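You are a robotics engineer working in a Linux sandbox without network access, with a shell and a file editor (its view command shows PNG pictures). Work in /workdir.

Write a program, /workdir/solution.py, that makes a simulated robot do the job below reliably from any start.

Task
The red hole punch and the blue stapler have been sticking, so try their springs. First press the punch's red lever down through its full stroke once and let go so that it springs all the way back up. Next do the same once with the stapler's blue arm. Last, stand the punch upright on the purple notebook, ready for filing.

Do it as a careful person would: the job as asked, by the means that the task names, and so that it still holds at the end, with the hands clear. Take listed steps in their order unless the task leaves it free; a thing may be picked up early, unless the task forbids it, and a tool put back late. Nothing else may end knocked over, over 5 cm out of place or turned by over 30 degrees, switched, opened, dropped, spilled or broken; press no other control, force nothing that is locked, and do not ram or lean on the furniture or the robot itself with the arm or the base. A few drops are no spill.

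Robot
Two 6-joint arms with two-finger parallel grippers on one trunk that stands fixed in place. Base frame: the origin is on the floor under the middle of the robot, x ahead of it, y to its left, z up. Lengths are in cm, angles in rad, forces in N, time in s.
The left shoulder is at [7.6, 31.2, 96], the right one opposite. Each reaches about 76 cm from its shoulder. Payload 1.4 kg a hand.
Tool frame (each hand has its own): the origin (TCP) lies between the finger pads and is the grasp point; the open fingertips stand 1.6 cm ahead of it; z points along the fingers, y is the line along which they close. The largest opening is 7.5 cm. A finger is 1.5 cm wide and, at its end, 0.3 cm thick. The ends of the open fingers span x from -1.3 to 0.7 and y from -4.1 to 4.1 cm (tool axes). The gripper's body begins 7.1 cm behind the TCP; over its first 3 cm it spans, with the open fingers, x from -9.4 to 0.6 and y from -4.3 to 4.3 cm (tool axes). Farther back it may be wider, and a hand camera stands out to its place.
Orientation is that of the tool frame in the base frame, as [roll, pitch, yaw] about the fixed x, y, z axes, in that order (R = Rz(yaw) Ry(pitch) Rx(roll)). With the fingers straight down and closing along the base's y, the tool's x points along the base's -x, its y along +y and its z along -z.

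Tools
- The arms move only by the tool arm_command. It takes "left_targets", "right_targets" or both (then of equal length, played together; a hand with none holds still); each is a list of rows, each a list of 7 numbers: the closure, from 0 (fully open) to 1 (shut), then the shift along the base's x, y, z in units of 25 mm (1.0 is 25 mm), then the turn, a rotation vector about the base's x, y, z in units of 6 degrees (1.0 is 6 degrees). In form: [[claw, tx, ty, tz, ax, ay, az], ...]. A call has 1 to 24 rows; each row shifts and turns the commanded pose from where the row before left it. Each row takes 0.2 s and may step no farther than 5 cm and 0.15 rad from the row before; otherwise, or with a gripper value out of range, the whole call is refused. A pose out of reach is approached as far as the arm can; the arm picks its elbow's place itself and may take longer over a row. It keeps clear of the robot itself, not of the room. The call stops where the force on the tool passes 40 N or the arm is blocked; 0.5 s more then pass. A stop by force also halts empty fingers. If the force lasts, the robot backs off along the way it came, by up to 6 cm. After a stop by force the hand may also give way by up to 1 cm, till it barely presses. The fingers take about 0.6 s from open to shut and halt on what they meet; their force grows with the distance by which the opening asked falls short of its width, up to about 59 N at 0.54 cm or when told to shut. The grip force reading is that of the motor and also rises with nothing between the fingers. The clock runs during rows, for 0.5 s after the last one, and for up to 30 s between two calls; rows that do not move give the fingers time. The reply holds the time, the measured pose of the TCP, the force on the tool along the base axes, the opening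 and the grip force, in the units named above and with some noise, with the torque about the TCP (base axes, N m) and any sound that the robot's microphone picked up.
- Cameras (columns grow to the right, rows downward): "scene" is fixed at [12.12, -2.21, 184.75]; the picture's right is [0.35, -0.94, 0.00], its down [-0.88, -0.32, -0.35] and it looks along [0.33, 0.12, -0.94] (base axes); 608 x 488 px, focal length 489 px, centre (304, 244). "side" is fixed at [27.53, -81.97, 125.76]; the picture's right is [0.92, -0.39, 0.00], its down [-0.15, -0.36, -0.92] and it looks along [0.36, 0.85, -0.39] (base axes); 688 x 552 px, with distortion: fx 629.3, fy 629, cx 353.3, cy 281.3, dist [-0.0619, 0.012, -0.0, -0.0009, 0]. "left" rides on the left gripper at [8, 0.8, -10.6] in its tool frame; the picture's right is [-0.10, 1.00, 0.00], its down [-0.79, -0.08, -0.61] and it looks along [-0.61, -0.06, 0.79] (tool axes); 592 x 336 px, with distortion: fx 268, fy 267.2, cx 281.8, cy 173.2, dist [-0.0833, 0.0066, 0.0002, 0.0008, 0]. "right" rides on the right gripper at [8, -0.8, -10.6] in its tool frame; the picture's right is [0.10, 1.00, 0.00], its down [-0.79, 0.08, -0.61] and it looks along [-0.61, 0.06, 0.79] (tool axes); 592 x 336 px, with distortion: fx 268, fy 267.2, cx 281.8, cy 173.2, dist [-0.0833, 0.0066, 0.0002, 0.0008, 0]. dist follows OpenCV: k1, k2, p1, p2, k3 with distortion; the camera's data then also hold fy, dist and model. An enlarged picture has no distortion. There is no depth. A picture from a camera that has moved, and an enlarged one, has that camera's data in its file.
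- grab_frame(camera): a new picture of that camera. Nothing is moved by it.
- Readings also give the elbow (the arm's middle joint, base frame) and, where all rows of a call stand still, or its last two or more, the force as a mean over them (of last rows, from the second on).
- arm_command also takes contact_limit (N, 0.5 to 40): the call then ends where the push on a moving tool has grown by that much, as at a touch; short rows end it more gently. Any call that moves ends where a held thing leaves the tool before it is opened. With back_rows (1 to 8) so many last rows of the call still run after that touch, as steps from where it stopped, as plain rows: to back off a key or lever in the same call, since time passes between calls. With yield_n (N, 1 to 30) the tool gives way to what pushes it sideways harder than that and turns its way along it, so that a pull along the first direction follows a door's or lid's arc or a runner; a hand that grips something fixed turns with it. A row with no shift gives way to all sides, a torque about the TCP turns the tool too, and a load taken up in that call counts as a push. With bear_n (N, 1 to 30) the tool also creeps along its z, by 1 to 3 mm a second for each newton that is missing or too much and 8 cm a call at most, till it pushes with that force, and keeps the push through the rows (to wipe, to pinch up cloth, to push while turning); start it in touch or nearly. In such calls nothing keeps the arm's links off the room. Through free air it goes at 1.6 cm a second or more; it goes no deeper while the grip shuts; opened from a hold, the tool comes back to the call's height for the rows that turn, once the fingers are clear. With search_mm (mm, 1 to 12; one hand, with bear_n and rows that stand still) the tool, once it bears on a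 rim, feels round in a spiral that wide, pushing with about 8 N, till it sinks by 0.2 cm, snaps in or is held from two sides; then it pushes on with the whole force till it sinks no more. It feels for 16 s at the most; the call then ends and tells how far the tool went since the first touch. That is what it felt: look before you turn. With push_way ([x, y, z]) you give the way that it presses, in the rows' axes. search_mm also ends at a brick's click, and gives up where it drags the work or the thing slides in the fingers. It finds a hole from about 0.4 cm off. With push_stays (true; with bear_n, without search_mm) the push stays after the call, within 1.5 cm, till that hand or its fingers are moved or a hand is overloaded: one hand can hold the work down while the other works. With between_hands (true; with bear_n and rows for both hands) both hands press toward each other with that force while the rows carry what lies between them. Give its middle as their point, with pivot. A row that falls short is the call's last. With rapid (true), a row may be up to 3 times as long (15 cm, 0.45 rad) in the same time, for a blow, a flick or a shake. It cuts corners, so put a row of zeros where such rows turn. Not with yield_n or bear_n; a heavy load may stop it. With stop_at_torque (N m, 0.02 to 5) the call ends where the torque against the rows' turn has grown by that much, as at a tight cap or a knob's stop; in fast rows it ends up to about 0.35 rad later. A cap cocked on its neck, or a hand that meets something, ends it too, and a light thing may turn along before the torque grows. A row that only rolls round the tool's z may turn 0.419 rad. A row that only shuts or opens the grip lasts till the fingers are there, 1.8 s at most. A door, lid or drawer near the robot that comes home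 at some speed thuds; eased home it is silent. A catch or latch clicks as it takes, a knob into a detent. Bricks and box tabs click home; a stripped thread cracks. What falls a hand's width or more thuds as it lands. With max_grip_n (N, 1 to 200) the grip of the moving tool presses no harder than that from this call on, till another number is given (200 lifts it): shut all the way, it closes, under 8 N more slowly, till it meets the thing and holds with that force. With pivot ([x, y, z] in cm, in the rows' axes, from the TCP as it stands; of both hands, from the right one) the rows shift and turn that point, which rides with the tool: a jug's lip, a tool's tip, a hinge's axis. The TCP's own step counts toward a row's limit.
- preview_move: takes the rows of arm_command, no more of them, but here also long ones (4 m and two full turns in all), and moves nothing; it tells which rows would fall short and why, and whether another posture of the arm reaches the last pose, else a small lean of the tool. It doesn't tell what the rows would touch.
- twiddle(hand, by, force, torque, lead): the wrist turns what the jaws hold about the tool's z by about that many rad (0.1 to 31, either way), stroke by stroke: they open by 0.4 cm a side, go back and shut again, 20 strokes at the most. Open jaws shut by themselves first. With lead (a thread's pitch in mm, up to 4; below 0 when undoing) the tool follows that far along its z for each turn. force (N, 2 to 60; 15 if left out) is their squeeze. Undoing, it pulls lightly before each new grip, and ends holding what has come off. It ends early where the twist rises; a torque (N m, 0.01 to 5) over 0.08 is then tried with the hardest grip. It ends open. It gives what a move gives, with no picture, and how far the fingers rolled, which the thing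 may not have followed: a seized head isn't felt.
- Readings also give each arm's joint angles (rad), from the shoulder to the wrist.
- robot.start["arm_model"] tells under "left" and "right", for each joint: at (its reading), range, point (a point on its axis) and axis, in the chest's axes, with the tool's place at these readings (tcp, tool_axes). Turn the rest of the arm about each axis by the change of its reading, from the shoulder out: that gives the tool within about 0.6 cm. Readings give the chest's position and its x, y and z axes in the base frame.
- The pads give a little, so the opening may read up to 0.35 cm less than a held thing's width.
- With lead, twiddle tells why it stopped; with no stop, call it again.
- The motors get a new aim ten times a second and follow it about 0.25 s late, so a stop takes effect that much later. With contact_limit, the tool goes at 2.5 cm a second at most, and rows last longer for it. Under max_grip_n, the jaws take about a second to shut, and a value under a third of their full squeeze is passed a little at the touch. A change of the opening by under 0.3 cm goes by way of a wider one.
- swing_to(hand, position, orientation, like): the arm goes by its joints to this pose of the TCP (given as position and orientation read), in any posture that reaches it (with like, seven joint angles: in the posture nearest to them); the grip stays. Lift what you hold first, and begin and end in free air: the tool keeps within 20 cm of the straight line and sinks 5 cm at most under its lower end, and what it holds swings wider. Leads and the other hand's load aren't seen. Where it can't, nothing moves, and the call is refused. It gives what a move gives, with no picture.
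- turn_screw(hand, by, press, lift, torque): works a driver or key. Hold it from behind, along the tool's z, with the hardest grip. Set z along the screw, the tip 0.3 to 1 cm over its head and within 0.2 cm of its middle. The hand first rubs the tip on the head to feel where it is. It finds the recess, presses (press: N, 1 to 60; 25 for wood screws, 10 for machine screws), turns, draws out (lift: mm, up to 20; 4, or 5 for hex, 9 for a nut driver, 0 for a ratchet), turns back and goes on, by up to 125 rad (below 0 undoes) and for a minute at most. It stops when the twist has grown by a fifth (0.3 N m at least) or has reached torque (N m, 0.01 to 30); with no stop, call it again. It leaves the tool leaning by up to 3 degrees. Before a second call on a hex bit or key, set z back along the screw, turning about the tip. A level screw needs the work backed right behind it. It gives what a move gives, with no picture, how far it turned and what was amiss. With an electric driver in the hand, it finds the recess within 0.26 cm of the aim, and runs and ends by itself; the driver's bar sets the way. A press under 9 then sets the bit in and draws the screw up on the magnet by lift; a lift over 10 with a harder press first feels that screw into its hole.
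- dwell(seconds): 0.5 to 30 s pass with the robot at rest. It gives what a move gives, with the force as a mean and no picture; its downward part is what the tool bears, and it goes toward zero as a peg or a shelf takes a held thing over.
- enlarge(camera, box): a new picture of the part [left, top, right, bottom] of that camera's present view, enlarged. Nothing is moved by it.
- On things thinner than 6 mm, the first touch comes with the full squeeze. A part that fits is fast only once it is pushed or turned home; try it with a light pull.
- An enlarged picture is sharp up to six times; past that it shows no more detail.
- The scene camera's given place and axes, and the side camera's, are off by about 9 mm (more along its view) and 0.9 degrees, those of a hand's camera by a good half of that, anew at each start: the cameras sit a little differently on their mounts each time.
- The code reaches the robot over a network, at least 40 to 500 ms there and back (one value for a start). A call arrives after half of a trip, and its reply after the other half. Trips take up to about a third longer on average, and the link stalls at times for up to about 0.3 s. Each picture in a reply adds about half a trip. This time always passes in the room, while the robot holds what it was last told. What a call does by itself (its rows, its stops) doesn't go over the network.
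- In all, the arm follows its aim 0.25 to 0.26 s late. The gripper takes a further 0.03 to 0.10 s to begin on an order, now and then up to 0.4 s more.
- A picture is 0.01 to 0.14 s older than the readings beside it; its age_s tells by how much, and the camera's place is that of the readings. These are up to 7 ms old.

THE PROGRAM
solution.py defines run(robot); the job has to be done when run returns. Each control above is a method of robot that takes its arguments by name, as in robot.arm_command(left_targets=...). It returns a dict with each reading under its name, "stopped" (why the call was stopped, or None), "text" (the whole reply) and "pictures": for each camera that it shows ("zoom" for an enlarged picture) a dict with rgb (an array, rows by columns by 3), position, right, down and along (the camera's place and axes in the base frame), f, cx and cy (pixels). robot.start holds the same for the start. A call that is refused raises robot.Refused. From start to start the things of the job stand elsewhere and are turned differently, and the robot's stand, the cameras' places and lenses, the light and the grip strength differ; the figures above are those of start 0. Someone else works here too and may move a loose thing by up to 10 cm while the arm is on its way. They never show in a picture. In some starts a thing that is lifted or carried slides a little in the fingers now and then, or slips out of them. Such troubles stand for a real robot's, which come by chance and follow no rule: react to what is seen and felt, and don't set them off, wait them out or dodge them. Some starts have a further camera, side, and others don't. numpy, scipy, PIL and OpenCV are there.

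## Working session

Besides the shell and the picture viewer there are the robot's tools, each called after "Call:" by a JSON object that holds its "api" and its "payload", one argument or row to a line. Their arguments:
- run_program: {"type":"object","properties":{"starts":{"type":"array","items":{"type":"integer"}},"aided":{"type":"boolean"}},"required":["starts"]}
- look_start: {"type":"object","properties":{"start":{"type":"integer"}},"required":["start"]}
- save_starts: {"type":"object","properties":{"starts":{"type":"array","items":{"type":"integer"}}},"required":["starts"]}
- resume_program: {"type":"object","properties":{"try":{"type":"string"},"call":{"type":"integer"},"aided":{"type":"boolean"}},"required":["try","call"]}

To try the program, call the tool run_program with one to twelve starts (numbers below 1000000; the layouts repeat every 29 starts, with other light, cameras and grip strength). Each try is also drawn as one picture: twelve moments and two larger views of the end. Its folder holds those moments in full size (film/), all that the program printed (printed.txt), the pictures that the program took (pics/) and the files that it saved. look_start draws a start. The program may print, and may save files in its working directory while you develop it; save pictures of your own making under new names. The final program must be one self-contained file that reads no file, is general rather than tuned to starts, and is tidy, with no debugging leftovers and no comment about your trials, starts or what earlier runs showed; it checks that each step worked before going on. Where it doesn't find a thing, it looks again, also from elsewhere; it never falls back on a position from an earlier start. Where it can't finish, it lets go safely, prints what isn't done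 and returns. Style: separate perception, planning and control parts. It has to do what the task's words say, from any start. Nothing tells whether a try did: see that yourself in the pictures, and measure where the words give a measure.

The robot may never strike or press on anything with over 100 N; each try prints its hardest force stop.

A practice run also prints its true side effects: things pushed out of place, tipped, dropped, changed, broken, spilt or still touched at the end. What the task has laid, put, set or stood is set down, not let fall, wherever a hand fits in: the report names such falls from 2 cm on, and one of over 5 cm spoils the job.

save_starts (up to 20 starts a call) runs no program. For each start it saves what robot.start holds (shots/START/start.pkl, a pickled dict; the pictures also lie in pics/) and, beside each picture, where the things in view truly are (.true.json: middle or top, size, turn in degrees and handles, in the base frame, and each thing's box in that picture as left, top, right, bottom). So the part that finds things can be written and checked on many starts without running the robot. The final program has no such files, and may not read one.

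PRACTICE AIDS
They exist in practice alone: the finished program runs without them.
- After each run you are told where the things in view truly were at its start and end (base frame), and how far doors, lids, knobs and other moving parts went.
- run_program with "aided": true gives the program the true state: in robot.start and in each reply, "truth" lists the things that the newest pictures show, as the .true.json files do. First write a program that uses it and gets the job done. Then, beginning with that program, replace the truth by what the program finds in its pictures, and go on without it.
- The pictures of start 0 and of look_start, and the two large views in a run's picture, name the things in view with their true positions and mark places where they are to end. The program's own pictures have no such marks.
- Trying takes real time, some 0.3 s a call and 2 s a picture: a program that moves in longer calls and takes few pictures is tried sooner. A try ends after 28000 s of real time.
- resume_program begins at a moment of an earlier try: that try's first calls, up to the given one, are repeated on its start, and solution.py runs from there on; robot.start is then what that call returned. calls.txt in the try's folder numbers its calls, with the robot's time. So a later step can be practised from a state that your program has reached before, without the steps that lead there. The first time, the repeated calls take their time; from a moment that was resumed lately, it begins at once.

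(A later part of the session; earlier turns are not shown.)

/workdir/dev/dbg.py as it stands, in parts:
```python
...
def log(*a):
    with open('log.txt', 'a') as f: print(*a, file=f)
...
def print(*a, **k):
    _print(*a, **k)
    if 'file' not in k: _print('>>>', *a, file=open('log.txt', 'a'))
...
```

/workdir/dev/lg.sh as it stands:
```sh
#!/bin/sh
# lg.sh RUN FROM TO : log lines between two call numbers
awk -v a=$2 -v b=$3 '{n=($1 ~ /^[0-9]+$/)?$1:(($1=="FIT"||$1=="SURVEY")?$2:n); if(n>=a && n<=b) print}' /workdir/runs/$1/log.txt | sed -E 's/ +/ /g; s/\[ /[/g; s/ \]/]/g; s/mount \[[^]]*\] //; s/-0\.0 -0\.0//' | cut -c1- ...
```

```bash
cd /workdir && cp dev/final_v11.py solution.py && sh dev/lg.sh 048_start22 1 40 && echo ------- && sh dev/lg.sh 048_start24 58 90 && echo ------ && sh dev/lg.sh 048_start26 34 62
```

```text
 1 l swing -> [22.06 52.11 103.] F [2.7 3.2 2.6] w 7.51 sl75 P[64.6, 28.6, 81.9] y35 t0  
 2 r [0. 0. 8.04] -> [39.46 -29.91 95.83] F [0.4 0. -2.2] w 7.51 sl89 P[64.6, 28.6, 81.9] y35 t0  
 3 r swing -> [38.88 -29.97 102.23] F [-2.9 0. -3.7] w 7.51 sl79 P[64.6, 28.6, 81.9] y35 t0  
 4 r swing -> [22.06 -52.22 102.9] F [3.2 -3.5 1.9] w 7.51 sl75 P[64.6, 28.6, 81.9] y35 t0  
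SURVEY 6 hole punch [63.97 26.94 80.] y36 m0.99; stapler [58.6 8.32 80.01] y-90 m0.97; notebook [61.29 -23.66 80.01] y1 m0.99; off [0. 0. 0.] front [-0.01 46.42]
PLAN left slope 60 y_z 0.50 x0
 7 l swing -> [55.82 31.63 106.61] F [-5.6 -0.5 -4.1] w 7.51 sl48 P[64.6, 28.6, 81.9] y35 t0  
 8 l swing -> [56.95 31.56 95.76] F [-3.6 -0.4 -1.8] w 7.51 sl60 P[64.6, 28.6, 81.9] y35 t0  
FIT 9 hole punch [64.15 29.35 80.01] yaw 37.2 ang 0.0 skew [1.96 6.02 1.41] m 0.99 c 34 d [0.18 2.42 0.01] ERR [-0.45 0.75 0.01] 2.2
FIT 9 hole punch [62.91 31.51 81.03] yaw 128.4 ang 0.0 skew [14.39 8.12 0.92] m 0.94 c 98 d [-1.06 4.58 1.03] ERR [-1.69 2.91 1.03] 93.4
FIT 9 hole punch [62.27 33.51 84.82] yaw -144.5 ang 0.0 skew [16.48 12.92 1.73] m 0.86 c 137 d [-1.7 6.57 4.82] ERR [-2.33 4.91 4.82] -179.5
FIT 9 hole punch [61.26 31.18 81.25] yaw -51.7 ang 0.0 skew [6.83 20.96 0.67] m 0.94 c 101 d [-2.71 4.25 1.25] ERR [-3.34 2.58 1.25] -86.7
 10 l [0. 0. 0.] -> [57.04 31.53 96.11] F [-2.6 -0.2 -1.] w 0.0 sl60 P[64.6, 28.6, 81.9] y35 t0  
 11 l [8.05 -4.63 -4.22] -> [65.05 27.21 91.87] F [-10.9 2. -1.6] w 0.0 sl54 P[64.6, 28.6, 81.9] y35 t0  
FIT 12 hole punch [64.27 28.85 80.9] yaw 37.0 ang 0.0 skew [3.85 5.51 1.63] m 0.99 c 41 d [0.12 -0.5 0.89] ERR [-0.33 0.25 0.9] 2.0
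 13 l [0.01 -0.53 -0.2] -> [65.03 26.6 91.9] F [-5.8 1.4 0.1] w 0.0 sl54 P[64.6, 28.6, 81.9] y35 t0  
 14 l [0.02 -0.1 -0.8] -> [65.34 26.54 91.68] F [0.2 0.7 2.2] w 0.0 sl53 P[64.6, 28.6, 81.9] y35 t0  
 15 l [-0.2 -0.05 -0.8] -> [64.97 26.48 90.52] F [2.8 0.4 1.3] w 0.0 sl54 P[64.6, 28.6, 81.9] y35 t0  
 16 l [0.06 -0.01 -0.8] -> [65.22 26.3 90.25] F [-1. 0.9 2.5] w 0.0 sl53 P[64.6, 28.6, 81.9] y35 t0  
 17 l [-0.12 0.11 -0.8] -> [65.09 26.35 89.35] F [-0.3 0.2 2.4] w 0.0 sl53 P[64.6, 28.6, 81.9] y36 t0  
FIT 18 hole punch [64.41 28.68 80.94] yaw 37.1 ang 0.0 skew [4.33 4.79 1.76] m 0.99 c 25 d [0.13 -0.17 0.04] ERR [-0.19 0.08 0.94] 1.1
 19 l [-1.91 0.01 -2.36] -> [65.03 26.27 89.19] F [-1.9 -0.3 2.8] w 0.0 sl53 P[64.6, 28.6, 81.9] y36 t0 0.2 -0.0 
 20 l [-1.47 -0.03 -2.06] -> [64.88 26.25 88.82] F [3.7 -1. 5.4] w 0.0 sl53 P[64.6, 28.6, 81.9] y35 t0 2.6 -0.0 
 21 l [-0.77 -0. -1.08] -> [64.87 26.18 88.6] F [3.6 -0.4 7.3] w 0.0 sl53 P[64.6, 28.6, 81.9] y35 t0 4.0 -0.0 
 22 l [-0.66 0.06 -1.42] -> [64.87 26.12 88.28] F [1.5 0.3 8.2] w 0.0 sl53 P[64.6, 28.6, 81.9] y35 t0 5.7 -0.0 
 23 l [0.21 0.03 -0.47] -> [64.99 26.03 88.01] F [-2.3 0.4 10.4] w 0.0 sl53 P[64.6, 28.6, 81.9] y35 t0 8.2 -0.0 
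 24 l [0.28 0.11 -0.92] -> [65.11 26.11 87.68] F [-0.1 -1.3 11.9] w 0.0 sl53 P[64.6, 28.6, 81.9] y35 t0 11.4 -0.0 
 25 l [-0.28 0.12 -0.86] -> [65.14 26.1 87.46] F [-1.7 0.3 13.] w 0.0 sl53 P[64.6, 28.6, 81.9] y35 t0 12.6 -0.0 
 26 l [-0.96 0.11 -1.52] -> [65.12 26.02 87.12] F [-7.8 0.8 14.8] w 0.0 sl53 P[64.6, 28.6, 81.9] y36 t0 14.8 -0.0 
 27 l [-0.05 -0.06 -0.3] -> [65.16 25.99 87.03] F [-4.6 -1.6 15.4] w 0.0 sl53 P[64.6, 28.6, 81.9] y36 t0 15.7 -0.0 
FIT 28 hole punch [64.25 28.73 80.64] yaw 37.1 ang 19.4 skew [4.04 4.9 1.7] m 1.00 c 28 d [-0.02 -0.11 -0.26] ERR [-0.35 0.13 0.64] 1.1
FIT 28 hole punch [64.21 28.74 80.72] yaw 37.1 ang 20.4 skew [4.03 5.46 1.68] m 1.00 c 22 d [-0.06 -0.1 -0.18] ERR [-0.39 0.14 0.72] 1.1
 29 l [5.74 0.16 15.95] -> [64.97 26.77 92.82] F [-4.4 0.2 -2.6] w 0.0 sl55 P[64.6, 28.6, 81.9] y36 t0  
 30 l [-7.54 6.74 4.14] -> [57.59 33.78 97.11] F [7.6 -1.1 0.8] w 0.0 sl54 P[64.6, 28.6, 81.9] y36 t0  
 31 l [0. 0. 0.] -> [57.63 33.78 97.07] F [3.3 -0.1 0.2] w 7.44 sl54 P[64.6, 28.6, 81.9] y36 t0  
FIT 32 hole punch [63.96 29.82 80.51] yaw 36.7 ang 5.7 skew [3.24 5.89 1.09] m 0.99 c 34 d [-0.31 0.97 -0.39] ERR [-0.64 1.22 0.51] 0.7
FIT 32 hole punch [63.87 29.93 80.56] yaw 36.7 ang 6.8 skew [3.62 6.14 1.05] m 0.99 c 35 d [-0.4 1.08 -0.35] ERR [-0.73 1.33 0.56] 0.7
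 33 l swing -> [56.35 33.7 107.64] F [-0.5 -0.7 -0.4] w 7.44 sl42 P[64.6, 28.6, 81.9] y36 t0  
 34 l swing -> [22.24 52.12 102.99] F [-0.6 -0.9 -1.4] w 7.44 sl75 P[64.6, 28.6, 81.9] y36 t0  
SURVEY 36 hole punch [64.12 29.43 80.02] y36 m0.98; stapler [58.83 10.62 80.] y-89 m0.98; notebook [61.48 -21.24 80.01] y1 m0.99; off [0.18 2.42 0.] front [-0.01 46.42]
PLAN left slope 65 y_z 0.00 x0
 37 l swing -> [48.88 14.48 104.48] F [-7.7 2.8 -4.6] w 7.44 sl53 P[64.6, 28.6, 81.9] y36 t0  
 38 l swing -> [49.65 14.06 94.86] F [-0.1 -0.1 1.4] w 7.44 sl65 P[64.6, 28.6, 81.9] y36 t0  
FIT 39 stapler [59.44 9.94 80.16] yaw -88.2 ang 0.0 skew [1.91 3.51 1.58] m 0.97 c 18 d [0.61 -0.68 0.16] ERR [0.44 -0.06 0.16] 1.8
FIT 39 stapler [60.2 14.01 79.96] yaw -64.1 ang -0.0 skew [0.75 4.65 24.62] m 0.97 c 138 d [1.37 3.39 -0.04] ERR [1.2 4.01 -0.04] 25.9
FIT 39 stapler [62.26 9.96 81.01] yaw 93.0 ang 0.0 skew [3.93 -5.99 1.64] m 0.94 c 50 d [3.43 -0.67 1.] ERR [3.26 -0.04 1.01] -177.0
FIT 39 stapler [59.08 12.78 80.64] yaw 134.3 ang -0.0 skew [-5.61 10.67 17.05] m 0.73 c 187 d [0.25 2.16 0.64] ERR [0.08 2.78 0.64] -135.7
 40 l [0. 0. 0.] -> [49.64 14.18 94.92] F [-2.7 0.5 -1.] w 0.0 sl65 P[64.6, 28.6, 81.9] y36 t0  
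-------
FIT 58 stapler [64.31 9.65 80.67] yaw -88.6 ang -0.2 skew [1.13 4.23 1.19] m 0.95 c 28 d [0.21 0.22 -0.26] ERR [0.31 -0.35 0.67] 1.4
FIT 58 stapler [64.29 9.63 80.82] yaw -88.7 ang 0.2 skew [0.84 3.92 1.24] m 0.95 c 33 d [0.2 0.2 -0.11] ERR [0.29 -0.37 0.82] 1.3
 59 l [0. 0. 3.52] -> [53.15 13.41 96.18] F [-0.9 -0.2 -2.8] w 7.49 sl51 P[60.5, 29.3, 81.9] y30 t0  
 60 l swing -> [52.26 13.72 106.7] F [2.6 -1. 2.9] w 7.49 sl38 P[60.5, 29.3, 81.9] y30 t0  
 61 l swing -> [22.25 52.3 103.04] F [2.4 3. 0.8] w 7.49 sl75 P[60.5, 29.3, 81.9] y30 t0  
SURVEY 63 hole punch [60.81 29.13 79.99] y30 m0.99; stapler [64.39 9.86 80.] y-90 m0.98; notebook [62.24 -21.8 79.97] y104 m0.99; off [0.29 -0.22 0.] front [0. 52.]
PLAN right d-59/m0/n1.3 final [62.24 -21.8 81.27] yaw -70 h 16.2
CARRY right d-59/m0/n1.3 [62.24 -21.8 81.27] yaw -70
>>> Trying again: swing_to was refused: it found no way there; nothing moved
 65 r swing -> [22.05 -52.06 102.92] F [0.1 -0.6 0.6] w 7.49 sl75 P[60.5, 29.3, 81.9] y30 t0  
SURVEY 67 hole punch [60.82 29.13 79.99] y30 m0.98; stapler [64.32 9.86 80.] y-90 m0.98; notebook [62.25 -21.75 79.98] y103 m0.99; off [0.29 -0.22 0.] front [0. 52.]
PLAN right d-59/m0/n1.3 final [62.25 -21.75 81.28] yaw -70 h 16.2
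CARRY right d-59/m0/n1.3 [62.25 -21.75 81.28] yaw -70
>>> Trying again: swing_to was refused: it found no way there; nothing moved
 69 r swing -> [22.04 -52.06 102.92] F [1.2 -1.6 0.7] w 7.49 sl75 P[60.5, 29.3, 81.9] y30 t0  
SURVEY 71 hole punch [60.81 29.13 79.99] y30 m0.99; stapler [64.32 9.86 80.] y-90 m0.97; notebook [62.24 -21.78 79.98] y104 m0.99; off [0.29 -0.22 0.] front [0. 52.]
PLAN right d-59/m0/n1.3 final [62.24 -21.78 81.28] yaw -70 h 16.2
CARRY right d-59/m0/n1.3 [62.24 -21.78 81.28] yaw -70
>>> Trying again: swing_to was refused: it found no way there; nothing moved
 73 r swing -> [22.04 -52.06 102.93] F [1.9 -0.9 -0.1] w 7.49 sl75 P[60.5, 29.3, 81.9] y30 t0  
SURVEY 75 hole punch [60.81 29.13 79.99] y30 m0.98; stapler [64.32 9.87 80.] y-90 m0.97; notebook [62.25 -21.8 79.97] y103 m0.99; off [0.29 -0.22 0.] front [0. 52.]
PLAN right d-59/m10/n1.3 final [62.25 -21.8 81.27] yaw -70 h 16.2
CARRY right d-59/m10/n1.3 [62.25 -21.8 81.27] yaw -70
 76 r swing -> [54.39 17.93 110.96] F [-4.3 -4.5 -2.] w 7.49 sl5 P[60.5, 29.3, 81.9] y30 t0  
 77 r swing -> [55.86 18.99 96.28] F [1.6 0.3 1.5] w 7.49 sl16 P[60.5, 29.3, 81.9] y30 t0  
FIT 78 hole punch [60.16 29.5 81.27] yaw 31.6 ang -0.0 skew [-3.25 1.06 -0.23] m 0.98 c 61 d [-0.66 0.38 1.28] ERR [-0.34 0.2 1.27] 1.6
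FIT 78 hole punch [60.22 35.68 80.89] yaw 113.1 ang 0.0 skew [5.23 2.53 3.19] m 0.71 c 196 d [-0.6 6.55 0.9] ERR [-0.28 6.38 0.89] 83.1
FIT 78 hole punch [61.95 30.43 80.08] yaw -149.6 ang 0.0 skew [3.81 3.48 0.2] m 0.46 c 248 d [1.14 1.3 0.1] ERR [1.45 1.13 0.08] -179.6
FIT 78 hole punch [60.08 31.46 80.92] yaw -39.0 ang 0.0 skew [2.03 17.09 -7.36] m 0.63 c 222 d [-0.73 2.33 0.93] ERR [-0.42 2.16 0.92] -69.0
 79 r [0. 0. 0.] -> [55.89 18.96 96.3] F [-0.8 -0.9 -0.1] w 4.22 sl16 P[60.5, 29.3, 81.9] y30 t0  
 80 r [-0.28 0.28 -7.52] -> [55.67 19.56 89.92] F [-0.8 -0.5 4.3] w 4.22 sl12 P[60.5, 29.3, 81.9] y30 t0  
 81 r [-0.06 -0.32 -1.14] -> [55.7 19.21 89.02] F [-0.1 0.8 2.5] w 4.22 sl13 P[60.5, 29.3, 81.9] y30 t0  
FIT 82 hole punch [60.16 29.37 81.35] yaw 32.1 ang -0.0 skew [-3.08 0.19 -0.27] m 0.93 c 77 d [0. -0.14 0.08] ERR [-0.34 0.07 1.35] 2.1
 83 r [1.28 2.21 -0.46] -> [57.02 20.93 87.94] F [-8.1 -8. 3.8] w 4.22 sl14 P[60.5, 29.3, 81.9] y30 t0  
 84 r [-0.04 0.49 0.62] -> [56.98 21.55 88.8] F [-4.8 -6.4 1.9] w 4.22 sl13 P[60.5, 29.3, 81.9] y30 t0  
FIT 85 hole punch [60.01 29.57 81.48] yaw 32.4 ang -0.0 skew [-3.32 -0.28 -0.38] m 0.94 c 71 d [-0.15 0.2 0.13] ERR [-0.49 0.27 1.48] 2.4
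 86 r [1.68 3.39 -0.54] -> [58.74 24.97 88.32] F [-12. -12.5 4.1] w 4.22 sl14 P[60.5, 29.3, 81.9] y30 t0  
 87 r [0. 0. 0.] -> [58.76 25.17 89.15] F [-5.1 -5.8 1.8] w 0.91 sl12 P[60.3, 29.3, 82.6] y28 t6 (far_down 1 side -6)  
 88 r [0.13 0.58 6.84] -> [58.53 25.2 90.6] F [-8.3 -8.7 -2.3] w 0.91 sl19 P[59.7, 28.6, 83.4] y26 t13 (far_down 4 side -13)  
 89 r [0. 0. 0.] -> [58.54 25.2 90.64] F [-3.7 -4.2 -3.2] w 0.91 sl19 P[59.7, 28.6, 83.4] y26 t13 (far_down 4 side -13)  
 90 r [0.12 -0.26 13.77] -> [58.96 25.63 100.9] F [6.7 6.8 -5.] w 0.87 sl9 P[60.2, 30.6, 93.9] y30 t7 (far_down -1 side -6)  
------
 34 l swing -> [49.96 26.03 105.34] F [3.9 0.4 2.5] w 7.49 sl47 P[61.6, 25.8, 81.9] y-161 t0  
 35 l swing -> [22.18 52.32 102.93] F [2.6 4.1 2.] w 7.49 sl75 P[61.6, 25.8, 81.9] y-161 t0  
SURVEY 37 hole punch [61.91 25.83 79.99] y-161 m0.97; stapler [59.34 9.95 80.01] y-90 m0.98; notebook [61.32 -22.13 79.99] y180 m0.99; off [-0.03 -1.37 0.] front [0.01 46
PLAN left slope 65 y_z 0.00 x0
 38 l swing -> [49.41 13.9 104.65] F [-3. 0.7 -2.2] w 7.49 sl53 P[61.6, 25.8, 81.9] y-161 t0  
 39 l swing -> [50.29 13.48 95.28] F [-5.6 1.7 -1.9] w 7.49 sl64 P[61.6, 25.8, 81.9] y-161 t0  
FIT 40 stapler [59.41 10.03 80.05] yaw -88.7 ang -0.0 skew [1.12 1.46 1.26] m 0.98 c 19 d [0.07 0.08 0.04] ERR [0.41 0.03 0.05] 1.3
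FIT 40 stapler [59.96 13.87 79.93] yaw -64.5 ang -0.0 skew [0.56 2.22 24.62] m 0.97 c 139 d [0.62 3.92 -0.08] ERR [0.96 3.87 -0.07] 25.5
FIT 40 stapler [62.35 9.87 80.9] yaw 92.2 ang 0.0 skew [1.93 -8.11 1.36] m 0.93 c 61 d [3.01 -0.08 0.88] ERR [3.35 -0.13 0.9] -177.8
FIT 40 stapler [59.68 13.89 80.09] yaw 126.0 ang -0.0 skew [0.03 6.1 20.38] m 0.82 c 181 d [0.34 3.93 0.07] ERR [0.68 3.89 0.09] -144.0
 41 l [0. 0. 0.] -> [50.25 13.52 95.25] F [-0.4 0.1 0.5] w 0.0 sl65 P[61.6, 25.8, 81.9] y-161 t0  
 42 l [4.53 -3.32 -4.45] -> [54.66 10.51 91.02] F [-11.4 5.2 -2.9] w 0.0 sl64 P[61.6, 25.8, 81.9] y-161 t0  
FIT 43 stapler [59.3 9.66 80.19] yaw -88.6 ang -0.0 skew [1.41 1.44 1.67] m 0.98 c 11 d [-0.11 -0.37 0.14] ERR [0.3 -0.34 0.19] 1.4
 44 l [-0.01 -0.46 -0.8] -> [54.85 9.91 90.53] F [2. -0.2 2.4] w 0.0 sl63 P[61.6, 25.8, 81.9] y-161 t0  
 45 l [-0.15 -0.03 -0.8] -> [54.68 9.89 89.49] F [3.1 -0.4 1.8] w 0.0 sl63 P[61.6, 25.8, 81.9] y-161 t0  
 46 l [-0.03 -0.02 -0.8] -> [54.61 9.86 88.74] F [2.8 -0.7 2.1] w 0.0 sl63 P[61.6, 25.8, 81.9] y-161 t0  
 47 l [0.02 0. -0.8] -> [54.76 9.81 88.19] F [0.1 0.4 2.3] w 0.0 sl63 P[61.6, 25.8, 81.9] y-161 t0  
FIT 48 stapler [59.25 9.59 80.24] yaw -88.5 ang -0.0 skew [1.22 1.53 1.71] m 0.97 c 24 d [-0.05 -0.08 0.05] ERR [0.25 -0.41 0.24] 1.5
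 49 l [-1.22 0.56 -1.12] -> [54.29 10.04 87.32] F [5.4 -2.3 3.1] w 0.0 sl64 P[61.6, 25.8, 81.9] y-161 t0 -0.0 3.1 
 50 l [-0.89 0.4 -1.32] -> [53.97 10.05 86.39] F [9.8 -4.3 2.5] w 0.0 sl64 P[61.6, 25.8, 81.9] y-161 t0 -0.0 8.0 
 51 l [-0.7 0.18 -1.35] -> [53.86 10.01 86.08] F [4.1 -0.6 8.] w 0.0 sl63 P[61.6, 25.8, 81.9] y-161 t0 -0.0 9.0 
 52 l [-0.48 0.12 -0.74] -> [53.82 10. 86.03] F [-0.7 -0.1 7.8] w 0.0 sl63 P[61.6, 25.8, 81.9] y-161 t0 -0.0 9.0 
 53 l [-0.98 0.39 -1.13] -> [53.81 10.02 85.98] F [4.9 -2.4 11.2] w 0.0 sl63 P[61.6, 25.8, 81.9] y-161 t0 -0.0 9.0 
 54 l [-0.58 0.26 -0.67] -> [53.78 10.03 85.93] F [2.7 -1.4 11.4] w 0.0 sl63 P[61.6, 25.8, 81.9] y-161 t0 -0.0 9.0 
FIT 55 stapler [59.09 9.67 79.84] yaw -88.4 ang 8.4 skew [2.17 1.86 1.88] m 0.98 c 14 d [-0.21 0. -0.35] ERR [0.09 -0.33 -0.16] 1.6
FIT 55 stapler [59.09 9.66 79.91] yaw -88.5 ang 8.6 skew [1.95 1.56 1.9] m 0.98 c 10 d [-0.21 0. -0.28] ERR [0.09 -0.34 -0.09] 1.5
 56 l [4.96 -1.51 11.33] -> [54.77 10.08 92.66] F [-10.8 3.6 -3.5] w 0.0 sl63 P[61.6, 25.8, 81.9] y-161 t0  
 57 l [-4.51 3.26 2.49] -> [50.31 13.36 94.45] F [6.5 -2.3 2.3] w 0.0 sl64 P[61.6, 25.8, 81.9] y-161 t0  
 58 l [0. 0. 0.] -> [50.29 13.31 94.41] F [-0.4 0.2 -0.2] w 7.49 sl64 P[61.6, 25.8, 81.9] y-161 t0  
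FIT 59 stapler [59.32 10. 79.98] yaw -88.4 ang -0.3 skew [1.24 1.72 1.61] m 0.97 c 21 d [0.02 0.34 -0.22] ERR [0.32 0. -0.02] 1.6
FIT 59 stapler [59.37 9.97 80.12] yaw -88.4 ang 0.2 skew [0.99 1.32 1.64] m 0.98 c 24 d [0.07 0.31 -0.08] ERR [0.37 -0.03 0.12] 1.6
 60 l [0. 0. 2.09] -> [50.17 13.33 95.99] F [0.5 -0.4 -2.1] w 7.49 sl64 P[61.6, 25.8, 81.9] y-161 t0  
 61 l swing -> [49.29 13.63 105.51] F [5.4 -1.3 4.1] w 7.49 sl52 P[61.6, 25.8, 81.9] y-161 t0  
 62 l swing -> [22.25 52.3 102.93] F [1.6 2.7 2.6] w 7.49 sl75 P[61.6, 25.8, 81.9] y-161 t0  
```

```bash
cd /workdir && cat > solution.py <<'E'
def run(robot):
    s = robot.start
    print(s.get("text"))
    for t in s.get("truth", []):
        if "stapler" in t["name"]: print(t)
    r = robot.grab_frame(camera="left")
    for t in r.get("truth", []):
        if "stapler" in t["name"]: print(t)
    r = robot.enlarge(camera="scene", box=[180, 120, 380, 300])
E
```

```text
(no output)
```

Call:
{"api": "resume_program", "payload": {
  "try": "047_start26",
  "call": 49,
  "aided": true
}}

```text
start 26: the program ran to its end; ended at 63 s after 2 calls; force stops 0; side effects: stapler arm is still touched; picture: runs/049_start26/film.png
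truly, at the start (base frame, cm): hole punch lever middle [61.3, 26.8, 85.8], turned to -0.0 degrees (shut 0.0, open 16.0); stapler arm middle [59.1, 10.0, 84.1], turned to -0.0 degrees (shut 0.0, open 9.0); hole punch middle [61.6, 25.8, 81.9], turned -161.0 degrees; notebook middle [61.0, -22.0, 80.6], turned 0.0 degrees; sponge middle [58.7, -40.0, 81.6]; mug middle [60.7, -3.0, 84.7], turned 150.0 degrees; spray bottle middle [76.7, -38.0, 93.5], turned -90.0 degrees; spray bottle trigger middle [76.7, -34.3, 102.5], turned to -0.0 degrees (shut 0.0, open 20.0); stapler middle [59.0, 10.0, 81.6], turned 0.0 degrees; tumbler middle [78.7, -10.0, 84.6], turned 0.0 degrees
truly, at the end (base frame, cm): hole punch lever middle [61.3, 26.8, 85.8], turned to -0.0 degrees (shut 0.0, open 16.0); stapler arm middle [59.1, 10.0, 83.8], turned to 2.9 degrees (shut 0.0, open 9.0); hole punch middle [61.6, 25.8, 81.9], turned -161.0 degrees; notebook middle [61.0, -22.0, 80.6], turned 0.0 degrees; stapler middle [59.0, 10.0, 81.6], turned 0.0 degrees; mug middle [60.7, -3.0, 84.7], turned 150.0 degrees; water bottle middle [78.7, 3.0, 90.6], turned -90.0 degrees; top sideboard drawer middle [61.1, 20.0, 63.0], slid to 0.0 (shut 0.0, open 30.8); lid middle [78.7, 3.0, 101.0], turned -90.0 degrees; pencil pot middle [79.7, 27.0, 84.9], turned 0.0 degrees; tumbler middle [78.7, -10.0, 84.6], turned 0.0 degrees; blank sheet of paper middle [66.7, 51.0, 80.4], its own corners [[51.9, 40.5, 80.4], [81.5, 40.5, 80.4], [81.5, 61.5, 80.4], [51.9, 61.5, 80.4]], 100% lying open; paper tray middle [66.7, 51.0, 83.2], turned -90.0 degrees; desk lamp plug middle [88.8, 36.0, 97.0], turned -90.0 degrees; sponge middle [58.7, -40.0, 81.6]
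truly, parts that move: hole punch lever turns from 0 (shut) to 16 (open) degrees: -0 at the start, -0 to 16 on the way, -0 at the end; stapler arm turns from 0 (shut) to 9 (open) degrees: -0 at the start, -0 to 2.9 on the way, 2.9 at the end; spray bottle trigger turns from 0 (shut) to 20 (open) degrees: -0 at the start, -0 to -0 on the way, -0 at the end; top sideboard drawer slides from 0 (shut) to 308 (open) mm: 0 at the start, 0 to 0 on the way, 0 at the end
clock: 62.9
left_position: [53.99, 10.15, 87.29]
left_orientation: [-3.128, 0.447, 2.747]
left_wrist_force: [-5.4, 2.0, 1.1]
left_torque: [-0.06, -0.06, 0.0]
left_gripper_width: 0.0
left_finger_force: 39.2
left_joint angles: [0.387, 0.782, 0.0, 1.183, 0.73, 1.555, -0.007]
left_elbow: [25.09, 22.2, 114.72]
right_position: [22.02, -52.15, 102.93]
right_orientation: [-3.138, 0.258, 2.199]
right_wrist_force: [1.0, -0.7, 0.5]
right_torque: [-0.05, -0.04, 0.0]
right_gripper_width: 7.49
right_finger_force: 0.1
right_joint angles: [-0.942, -0.049, 0.0, 1.663, 1.269, 1.574, 0.0]
right_elbow: [6.39, -30.58, 122.41]
left joints allow a turn about the tool's z of: [2.094, -2.094]
chest position: [0.01, 0.01, 96.0]
chest axes: [[1.0, 0.0, 0.0], [0.0, 1.0, 0.0], [0.0, 0.0, 1.0]]
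{'name': 'stapler arm', 'centre': [59.1, 10.0, 83.8], 'handles': [[54.9, 10.0, 85.1]], 'moves': 'turns', 'axis': [0.0, -1.0, 0.0], 'pivot': [64.9, 10.0, 82.4], 'now': 2.9, 'shut_open': [0.0, 9.0]}
{'name': 'stapler', 'centre': [59.0, 10.0, 81.6], 'size': [15.0, 3.8, 3.2], 'yaw': 0.0, 'tilt': 0, 'foot_top_z': [80.0, 83.2]}
{'name': 'stapler arm', 'centre': [59.1, 10.0, 83.8], 'handles': [[54.9, 10.0, 85.1]], 'moves': 'turns', 'axis': [0.0, -1.0, 0.0], 'pivot': [64.9, 10.0, 82.4], 'now': 2.9, 'shut_open': [0.0, 9.0]}
{'name': 'stapler', 'centre': [59.0, 10.0, 81.6], 'size': [15.0, 3.8, 3.2], 'yaw': 0.0, 'tilt': 0, 'foot_top_z': [80.0, 83.2]}
```

Call:
{"api": "resume_program", "payload": {
  "try": "047_start26",
  "call": 50,
  "aided": true
}}

```text
start 26: the program ran to its end; ended at 64 s after 2 calls; force stops 1, the hardest at 40 N; side effects: stapler arm is still touched; picture: runs/050_start26/film.png
truly, at the start (base frame, cm): hole punch lever middle [61.3, 26.8, 85.8], turned to -0.0 degrees (shut 0.0, open 16.0); stapler arm middle [59.1, 10.0, 84.1], turned to -0.0 degrees (shut 0.0, open 9.0); hole punch middle [61.6, 25.8, 81.9], turned -161.0 degrees; notebook middle [61.0, -22.0, 80.6], turned 0.0 degrees; sponge middle [58.7, -40.0, 81.6]; mug middle [60.7, -3.0, 84.7], turned 150.0 degrees; spray bottle middle [76.7, -38.0, 93.5], turned -90.0 degrees; spray bottle trigger middle [76.7, -34.3, 102.5], turned to -0.0 degrees (shut 0.0, open 20.0); stapler middle [59.0, 10.0, 81.6], turned 0.0 degrees; tumbler middle [78.7, -10.0, 84.6], turned 0.0 degrees
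truly, at the end (base frame, cm): hole punch lever middle [61.3, 26.8, 85.8], turned to -0.0 degrees (shut 0.0, open 16.0); stapler arm middle [59.0, 9.9, 83.4], turned to 6.5 degrees (shut 0.0, open 9.0); hole punch middle [61.6, 25.8, 81.9], turned -161.0 degrees; notebook middle [61.0, -22.0, 80.6], turned 0.0 degrees; stapler middle [59.1, 9.9, 81.6], turned 0.0 degrees; mug middle [60.7, -3.0, 84.7], turned 150.0 degrees; top sideboard drawer middle [61.1, 20.0, 63.0], slid to 0.0 (shut 0.0, open 30.8); water bottle middle [78.7, 3.0, 90.6], turned -90.0 degrees; lid middle [78.7, 3.0, 101.0], turned -90.0 degrees; pencil pot middle [79.7, 27.0, 84.9], turned 0.0 degrees; tumbler middle [78.7, -10.0, 84.6], turned 0.0 degrees; blank sheet of paper middle [66.7, 51.0, 80.4], its own corners [[51.9, 40.5, 80.4], [81.5, 40.5, 80.4], [81.5, 61.5, 80.4], [51.9, 61.5, 80.4]], 100% lying open; paper tray middle [66.7, 51.0, 83.2], turned -90.0 degrees; sponge middle [58.7, -40.0, 81.6]; desk lamp plug middle [88.8, 36.0, 97.0], turned -90.0 degrees
truly, parts that move: hole punch lever turns from 0 (shut) to 16 (open) degrees: -0 at the start, -0 to -0 on the way, -0 at the end; stapler arm turns from 0 (shut) to 9 (open) degrees: -0 at the start, -0 to 6.5 on the way, 6.5 at the end; spray bottle trigger turns from 0 (shut) to 20 (open) degrees: -0 at the start, -0 to -0 on the way, -0 at the end; top sideboard drawer slides from 0 (shut) to 308 (open) mm: 0 at the start, 0 to 0 on the way, 0 at the end
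clock: 63.9
left_position: [53.79, 10.18, 86.59]
left_orientation: [-3.128, 0.464, 2.747]
left_wrist_force: [-4.6, 1.7, 1.4]
left_torque: [0.0, 0.01, -0.03]
left_gripper_width: 0.0
left_finger_force: 0.1
left_joint angles: [0.389, 0.763, 0.0, 1.25, 0.667, 1.553, -0.005]
left_elbow: [24.69, 22.3, 115.12]
right_position: [22.01, -52.16, 102.92]
right_orientation: [-3.137, 0.258, 2.199]
right_wrist_force: [-0.1, 0.6, -0.2]
right_torque: [-0.03, -0.06, 0.01]
right_gripper_width: 7.49
right_finger_force: 0.1
right_joint angles: [-0.942, -0.049, 0.0, 1.663, 1.269, 1.576, 0.0]
right_elbow: [6.39, -30.58, 122.41]
left joints allow a turn about the tool's z of: [2.094, -2.094]
chest position: [-0.0, 0.01, 96.0]
chest axes: [[1.0, 0.0, 0.0001], [0.0, 1.0, 0.0], [-0.0001, 0.0, 1.0]]
heard: thud
stops so far: 1, the hardest at 40 N
stopped in row 1 (left hand): the force on the tool passed its limit at 40 N (the readings are from after the stop); the commanded pose is now the measured one
{'name': 'stapler arm', 'centre': [59.0, 9.9, 83.4], 'handles': [[54.8, 9.9, 84.5]], 'moves': 'turns', 'axis': [0.0, -1.0, 0.0], 'pivot': [65.0, 9.9, 82.4], 'now': 6.5, 'shut_open': [0.0, 9.0]}
{'name': 'stapler', 'centre': [59.1, 9.9, 81.6], 'size': [15.0, 3.8, 3.2], 'yaw': 0.0, 'tilt': 0, 'foot_top_z': [80.0, 83.2]}
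{'name': 'stapler arm', 'centre': [59.0, 9.9, 83.4], 'handles': [[54.8, 9.9, 84.5]], 'moves': 'turns', 'axis': [0.0, -1.0, 0.0], 'pivot': [65.0, 9.9, 82.4], 'now': 6.5, 'shut_open': [0.0, 9.0]}
{'name': 'stapler', 'centre': [59.1, 9.9, 81.6], 'size': [15.0, 3.8, 3.2], 'yaw': 0.0, 'tilt': 0, 'foot_top_z': [80.0, 83.2]}
```

Call:
{"api": "resume_program", "payload": {
  "try": "047_start26",
  "call": 51,
  "aided": true
}}

```text
start 26: the program ran to its end; ended at 65 s after 2 calls; force stops 1, the hardest at 40 N; side effects: none; picture: runs/051_start26/film.png
truly, at the start (base frame, cm): hole punch lever middle [61.3, 26.8, 85.8], turned to -0.0 degrees (shut 0.0, open 16.0); stapler arm middle [59.1, 10.0, 84.1], turned to -0.0 degrees (shut 0.0, open 9.0); hole punch middle [61.6, 25.8, 81.9], turned -161.0 degrees; notebook middle [61.0, -22.0, 80.6], turned 0.0 degrees; sponge middle [58.7, -40.0, 81.6]; mug middle [60.7, -3.0, 84.7], turned 150.0 degrees; spray bottle middle [76.7, -38.0, 93.5], turned -90.0 degrees; spray bottle trigger middle [76.7, -34.3, 102.5], turned to -0.0 degrees (shut 0.0, open 20.0); stapler middle [59.0, 10.0, 81.6], turned 0.0 degrees; tumbler middle [78.7, -10.0, 84.6], turned 0.0 degrees
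truly, at the end (base frame, cm): hole punch lever middle [61.3, 26.8, 85.8], turned to -0.0 degrees (shut 0.0, open 16.0); stapler arm middle [59.2, 9.9, 84.1], turned to -0.0 degrees (shut 0.0, open 9.0); hole punch middle [61.6, 25.8, 81.9], turned -161.0 degrees; notebook middle [61.0, -22.0, 80.6], turned 0.0 degrees; stapler middle [59.1, 9.9, 81.6], turned 0.0 degrees; mug middle [60.7, -3.0, 84.7], turned 150.0 degrees; water bottle middle [78.7, 3.0, 90.6], turned -90.0 degrees; lid middle [78.7, 3.0, 101.0], turned -90.0 degrees; top sideboard drawer middle [61.1, 20.0, 63.0], slid to 0.0 (shut 0.0, open 30.8); pencil pot middle [79.7, 27.0, 84.9], turned 0.0 degrees; tumbler middle [78.7, -10.0, 84.6], turned 0.0 degrees; desk lamp plug middle [88.8, 36.0, 97.0], turned -90.0 degrees; sponge middle [58.7, -40.0, 81.6]; blank sheet of paper middle [66.7, 51.0, 80.4], its own corners [[51.9, 40.5, 80.4], [81.5, 40.5, 80.4], [81.5, 61.5, 80.4], [51.9, 61.5, 80.4]], 100% lying open; paper tray middle [66.7, 51.0, 83.2], turned -90.0 degrees
truly, parts that move: hole punch lever turns from 0 (shut) to 16 (open) degrees: -0 at the start, -0 to -0 on the way, -0 at the end; stapler arm turns from 0 (shut) to 9 (open) degrees: -0 at the start, -0 to 6.5 on the way, -0 at the end; spray bottle trigger turns from 0 (shut) to 20 (open) degrees: -0 at the start, -0 to -0 on the way, -0 at the end; top sideboard drawer slides from 0 (shut) to 308 (open) mm: 0 at the start, 0 to 0 on the way, 0 at the end
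clock: 65.1
left_position: [54.59, 10.16, 92.34]
left_orientation: [-3.133, 0.466, 2.744]
left_wrist_force: [-0.5, -0.1, 0.0]
left_torque: [-0.07, -0.09, 0.02]
left_gripper_width: 0.0
left_finger_force: 0.1
left_joint angles: [0.384, 0.771, 0.0, 1.005, 0.899, 1.555, -0.014]
left_elbow: [24.89, 22.3, 114.92]
right_position: [22.01, -52.16, 102.93]
right_orientation: [-3.137, 0.258, 2.199]
right_wrist_force: [0.1, 0.4, 0.0]
right_torque: [-0.03, -0.06, 0.01]
right_gripper_width: 7.49
right_finger_force: 0.1
right_joint angles: [-0.942, -0.049, 0.0, 1.663, 1.269, 1.576, 0.0]
right_elbow: [6.39, -30.58, 122.41]
left joints allow a turn about the tool's z of: [2.094, -2.094]
chest position: [0.01, 0.01, 96.0]
chest axes: [[1.0, 0.0, 0.0], [0.0, 1.0, 0.0], [0.0, 0.0, 1.0]]
stops so far: 1, the hardest at 40 N
{'name': 'stapler arm', 'centre': [59.2, 9.9, 84.1], 'handles': [[55.1, 9.9, 85.6]], 'moves': 'turns', 'axis': [0.0, -1.0, 0.0], 'pivot': [65.0, 9.9, 82.4], 'now': -0.0, 'shut_open': [0.0, 9.0]}
{'name': 'stapler', 'centre': [59.1, 9.9, 81.6], 'size': [15.0, 3.8, 3.2], 'yaw': 0.0, 'tilt': 0, 'foot_top_z': [80.0, 83.2]}
{'name': 'stapler arm', 'centre': [59.2, 9.9, 84.1], 'handles': [[55.1, 9.9, 85.6]], 'moves': 'turns', 'axis': [0.0, -1.0, 0.0], 'pivot': [65.0, 9.9, 82.4], 'now': -0.0, 'shut_open': [0.0, 9.0]}
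{'name': 'stapler', 'centre': [59.1, 9.9, 81.6], 'size': [15.0, 3.8, 3.2], 'yaw': 0.0, 'tilt': 0, 'foot_top_z': [80.0, 83.2]}
```

```bash
cd /workdir && cp dev/final_v11.py solution.py && grep -l "passed its limit" runs/*/printed.txt | tr '\n' ' '; echo; grep -c "" runs/*/printed.txt | wc -l; grep -H "refused" runs/*/printed.txt | cut -c1-150; cat > dev/t_stroke.py <<'E'
import re, sys, glob
for f in sorted(glob.glob('runs/04[0-8]*/log.txt') + glob.glob('runs/03[5-9]*/log.txt')):
    seq = []; sl = None
    for l in open(f):
        m = re.match(r'\s+(\d+) ([lr]) \[.*F \[\s*(\S+)\s+(\S+)\s+(\S+?)\s*\] w \S+ sl(\d+) P\[.*\] y\S+ t\d+ (?:\(.*\) )?(\S+) (\S+)', l)
        if m:
            try: a = float(m.group(7))
            except ValueError: continue
            if a > 8: seq.append((a, float(m.group(5)))); sl = m.group(6)
    if seq: print(f[5:-8], 'sl', sl, ' '.join(f'{a:.1f}@{F:.0f}' for a, F in seq))
E
python3 dev/t_stroke.py | cut -c1-150 | tail -70
```

```text
runs/011_start4/printed.txt runs/032_start175/printed.txt runs/047_start26/printed.txt runs/050_start26/printed.txt 
189
runs/008_start0/printed.txt:    raise Setback(f"{control} was refused: {refusal}") from None
runs/008_start0/printed.txt:<run_path>.Setback: swing_to was refused: it found no way there; nothing moved
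runs/008_start1/printed.txt:    raise Setback(f"{control} was refused: {refusal}") from None
runs/008_start1/printed.txt:<run_path>.Setback: swing_to was refused: it found no way there; nothing moved
runs/008_start10/printed.txt:    raise Setback(f"{control} was refused: {refusal}") from None
runs/008_start10/printed.txt:<run_path>.Setback: swing_to was refused: it found no way there; nothing moved
runs/008_start12/printed.txt:    raise Setback(f"{control} was refused: {refusal}") from None
runs/008_start12/printed.txt:<run_path>.Setback: swing_to was refused: it found no way there; nothing moved
runs/008_start13/printed.txt:    raise Setback(f"{control} was refused: {refusal}") from None
runs/008_start13/printed.txt:<run_path>.Setback: swing_to was refused: it found no way there; nothing moved
runs/008_start2/printed.txt:    raise Setback(f"{control} was refused: {refusal}") from None
runs/008_start2/printed.txt:<run_path>.Setback: swing_to was refused: it found no way there; nothing moved
runs/008_start3/printed.txt:    raise Setback(f"{control} was refused: {refusal}") from None
runs/008_start3/printed.txt:<run_path>.Setback: swing_to was refused: it found no way there; nothing moved
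runs/008_start4/printed.txt:    raise Setback(f"{control} was refused: {refusal}") from None
runs/008_start4/printed.txt:<run_path>.Setback: swing_to was refused: it found no way there; nothing moved
runs/008_start5/printed.txt:    raise Setback(f"{control} was refused: {refusal}") from None
runs/008_start5/printed.txt:<run_path>.Setback: swing_to was refused: it found no way there; nothing moved
runs/008_start6/printed.txt:    raise Setback(f"{control} was refused: {refusal}") from None
runs/008_start6/printed.txt:<run_path>.Setback: swing_to was refused: it found no way there; nothing moved
runs/008_start7/printed.txt:    raise Setback(f"{control} was refused: {refusal}") from None
runs/008_start7/printed.txt:<run_path>.Setback: swing_to was refused: it found no way there; nothing moved
runs/008_start8/printed.txt:    raise Setback(f"{control} was refused: {refusal}") from None
runs/008_start8/printed.txt:<run_path>.Setback: swing_to was refused: it found no way there; nothing moved
runs/015_start3/printed.txt:Trying again: swing_to was refused: it found no way there; nothing moved
runs/047_start24/printed.txt:Trying again: swing_to was refused: it found no way there; nothing moved
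runs/047_start24/printed.txt:Trying again: swing_to was refused: it found no way there; nothing moved
runs/047_start24/printed.txt:Trying again: swing_to was refused: it found no way there; nothing moved
runs/048_start24/printed.txt:Trying again: swing_to was refused: it found no way there; nothing moved
runs/048_start24/printed.txt:Trying again: swing_to was refused: it found no way there; nothing moved
runs/048_start24/printed.txt:Trying again: swing_to was refused: it found no way there; nothing moved
035_start16 sl 64 8.7@8 11.5@8 14.4@11 15.7@12 16.0@15 16.0@17
035_start20 sl 55 10.5@11 12.6@10 15.1@12 16.0@15 16.0@16
036_start119 sl 70 10.3@8 13.4@10 14.7@10 16.0@14 16.0@17
036_start16 sl 69 8.9@9 11.2@10 14.4@12 16.0@14 16.0@17 16.0@18
036_start186 sl 76 9.1@9 12.4@11 14.3@12 16.0@15 16.0@17
036_start20 sl 58 10.7@9 13.5@9 14.0@13 16.0@14 16.0@17
037_start232 sl 71 10.3@8 11.9@10 15.1@11 16.0@13 16.0@16 16.0@17
037_start234 sl 54 10.2@10 12.9@12 15.6@10 16.0@14 16.0@17 16.0@15
037_start238 sl 67 8.5@9 11.0@10 12.2@9 14.4@13 16.0@17 16.0@17
037_start241 sl 57 8.4@8 10.6@9 13.0@10 15.4@11 16.0@14 16.0@14 16.0@17 16.0@17
037_start245 sl 67 8.1@7 10.4@9 12.6@10 15.5@10 16.0@14 16.0@16 16.0@15
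037_start247 sl 68 10.2@8 12.9@8 15.6@11 16.0@14 16.0@14 16.0@16
037_start248 sl 60 10.5@8 12.1@9 13.5@11 16.0@13 16.0@14 16.0@17
037_start249 sl 60 9.9@8 10.9@9 14.1@11 15.8@12 16.0@14 16.0@15
037_start250 sl 60 8.1@9 12.0@8 12.6@10 15.1@12 16.0@14 16.0@14 16.0@18
037_start251 sl 71 9.9@9 11.9@10 14.2@12 16.0@15 16.0@16
037_start252 sl 67 9.0@10 12.0@11 14.3@12 16.0@16 16.0@18
037_start253 sl 71 8.5@10 9.7@11 13.2@12 15.8@12 16.0@16 16.0@17
042_start232 sl 68 11.5@8 13.9@10 16.0@13 16.0@13 16.0@17
042_start253 sl 60 9.3@7 10.7@10 13.7@11 15.7@13 16.0@16 16.0@15
042_start293 sl 70 10.1@9 14.3@11 16.0@14 16.0@17 16.0@17
042_start294 sl 70 8.8@8 11.8@12 12.9@12 16.0@13 16.0@16 16.0@15
042_start296 sl 72 9.0@9 10.4@12 14.0@13 16.0@14 16.0@16
042_start297 sl 66 10.0@9 13.3@11 15.9@11 16.0@13 16.0@17 16.0@17
042_start301 sl 68 9.8@6 12.0@10 15.2@10 16.0@15 16.0@18 16.0@16
042_start302 sl 71 10.1@11 12.9@11 15.1@14 16.0@14 16.0@17
042_start305 sl 68 10.2@9 12.6@9 14.0@11 16.0@12 16.0@15 16.0@17
042_start310 sl 58 12.1@10 13.8@14 16.0@16 16.0@18
042_start311 sl 56 9.4@8 12.5@11 13.7@12 16.0@14 16.0@15 16.0@17
043_start292 sl 45 10.3@10
044_start292 sl 42 9.8@6 16.0@13 12.9@8
045_start292 sl 60 9.0@8 12.1@10 13.9@12 16.0@14 16.0@17
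046_start319 sl 75 8.1@9 10.5@10 12.2@9 13.6@11 16.0@14 16.0@14 16.0@17
046_start320 sl 74 9.7@9 11.3@10 15.7@12 16.0@12 16.0@18 16.0@16
046_start321 sl 55 9.1@8 12.0@10 16.0@12 16.0@15 16.0@17 16.0@16
046_start323 sl 69 9.1@8 11.7@11 11.9@12 14.7@13 16.0@13 16.0@17
046_start324 sl 62 8.9@8 12.0@10 15.7@13 16.0@11 16.0@15 16.0@17
046_start326 sl 48 9.5@8 12.0@11 13.3@10 15.2@12 16.0@14 16.0@17
046_start329 sl 53 10.9@11 13.6@12 16.0@16 16.0@17 16.0@16
046_start331 sl 62 8.4@8 11.7@11 12.8@12 16.0@14 16.0@16 16.0@16
046_start335 sl 60 9.4@8 11.4@9 13.8@12 16.0@13 16.0@16 16.0@16
046_start336 sl 65 9.8@9 12.8@9 14.5@11 16.0@12 16.0@16 16.0@16
046_start339 sl 58 8.9@10 12.4@11 14.0@14 16.0@14 16.0@15
046_start340 sl 55 10.1@11 14.8@12 16.0@15 16.0@17
048_start22 sl 53 8.2@10 11.4@12 12.6@13 14.8@15 15.7@15
048_start24 sl 55 10.1@10 10.9@10 11.9@12 15.4@15 16.0@17 16.0@17
048_start26 sl 56 11.5@10 13.5@10 15.5@12 16.0@14 16.0@15
```

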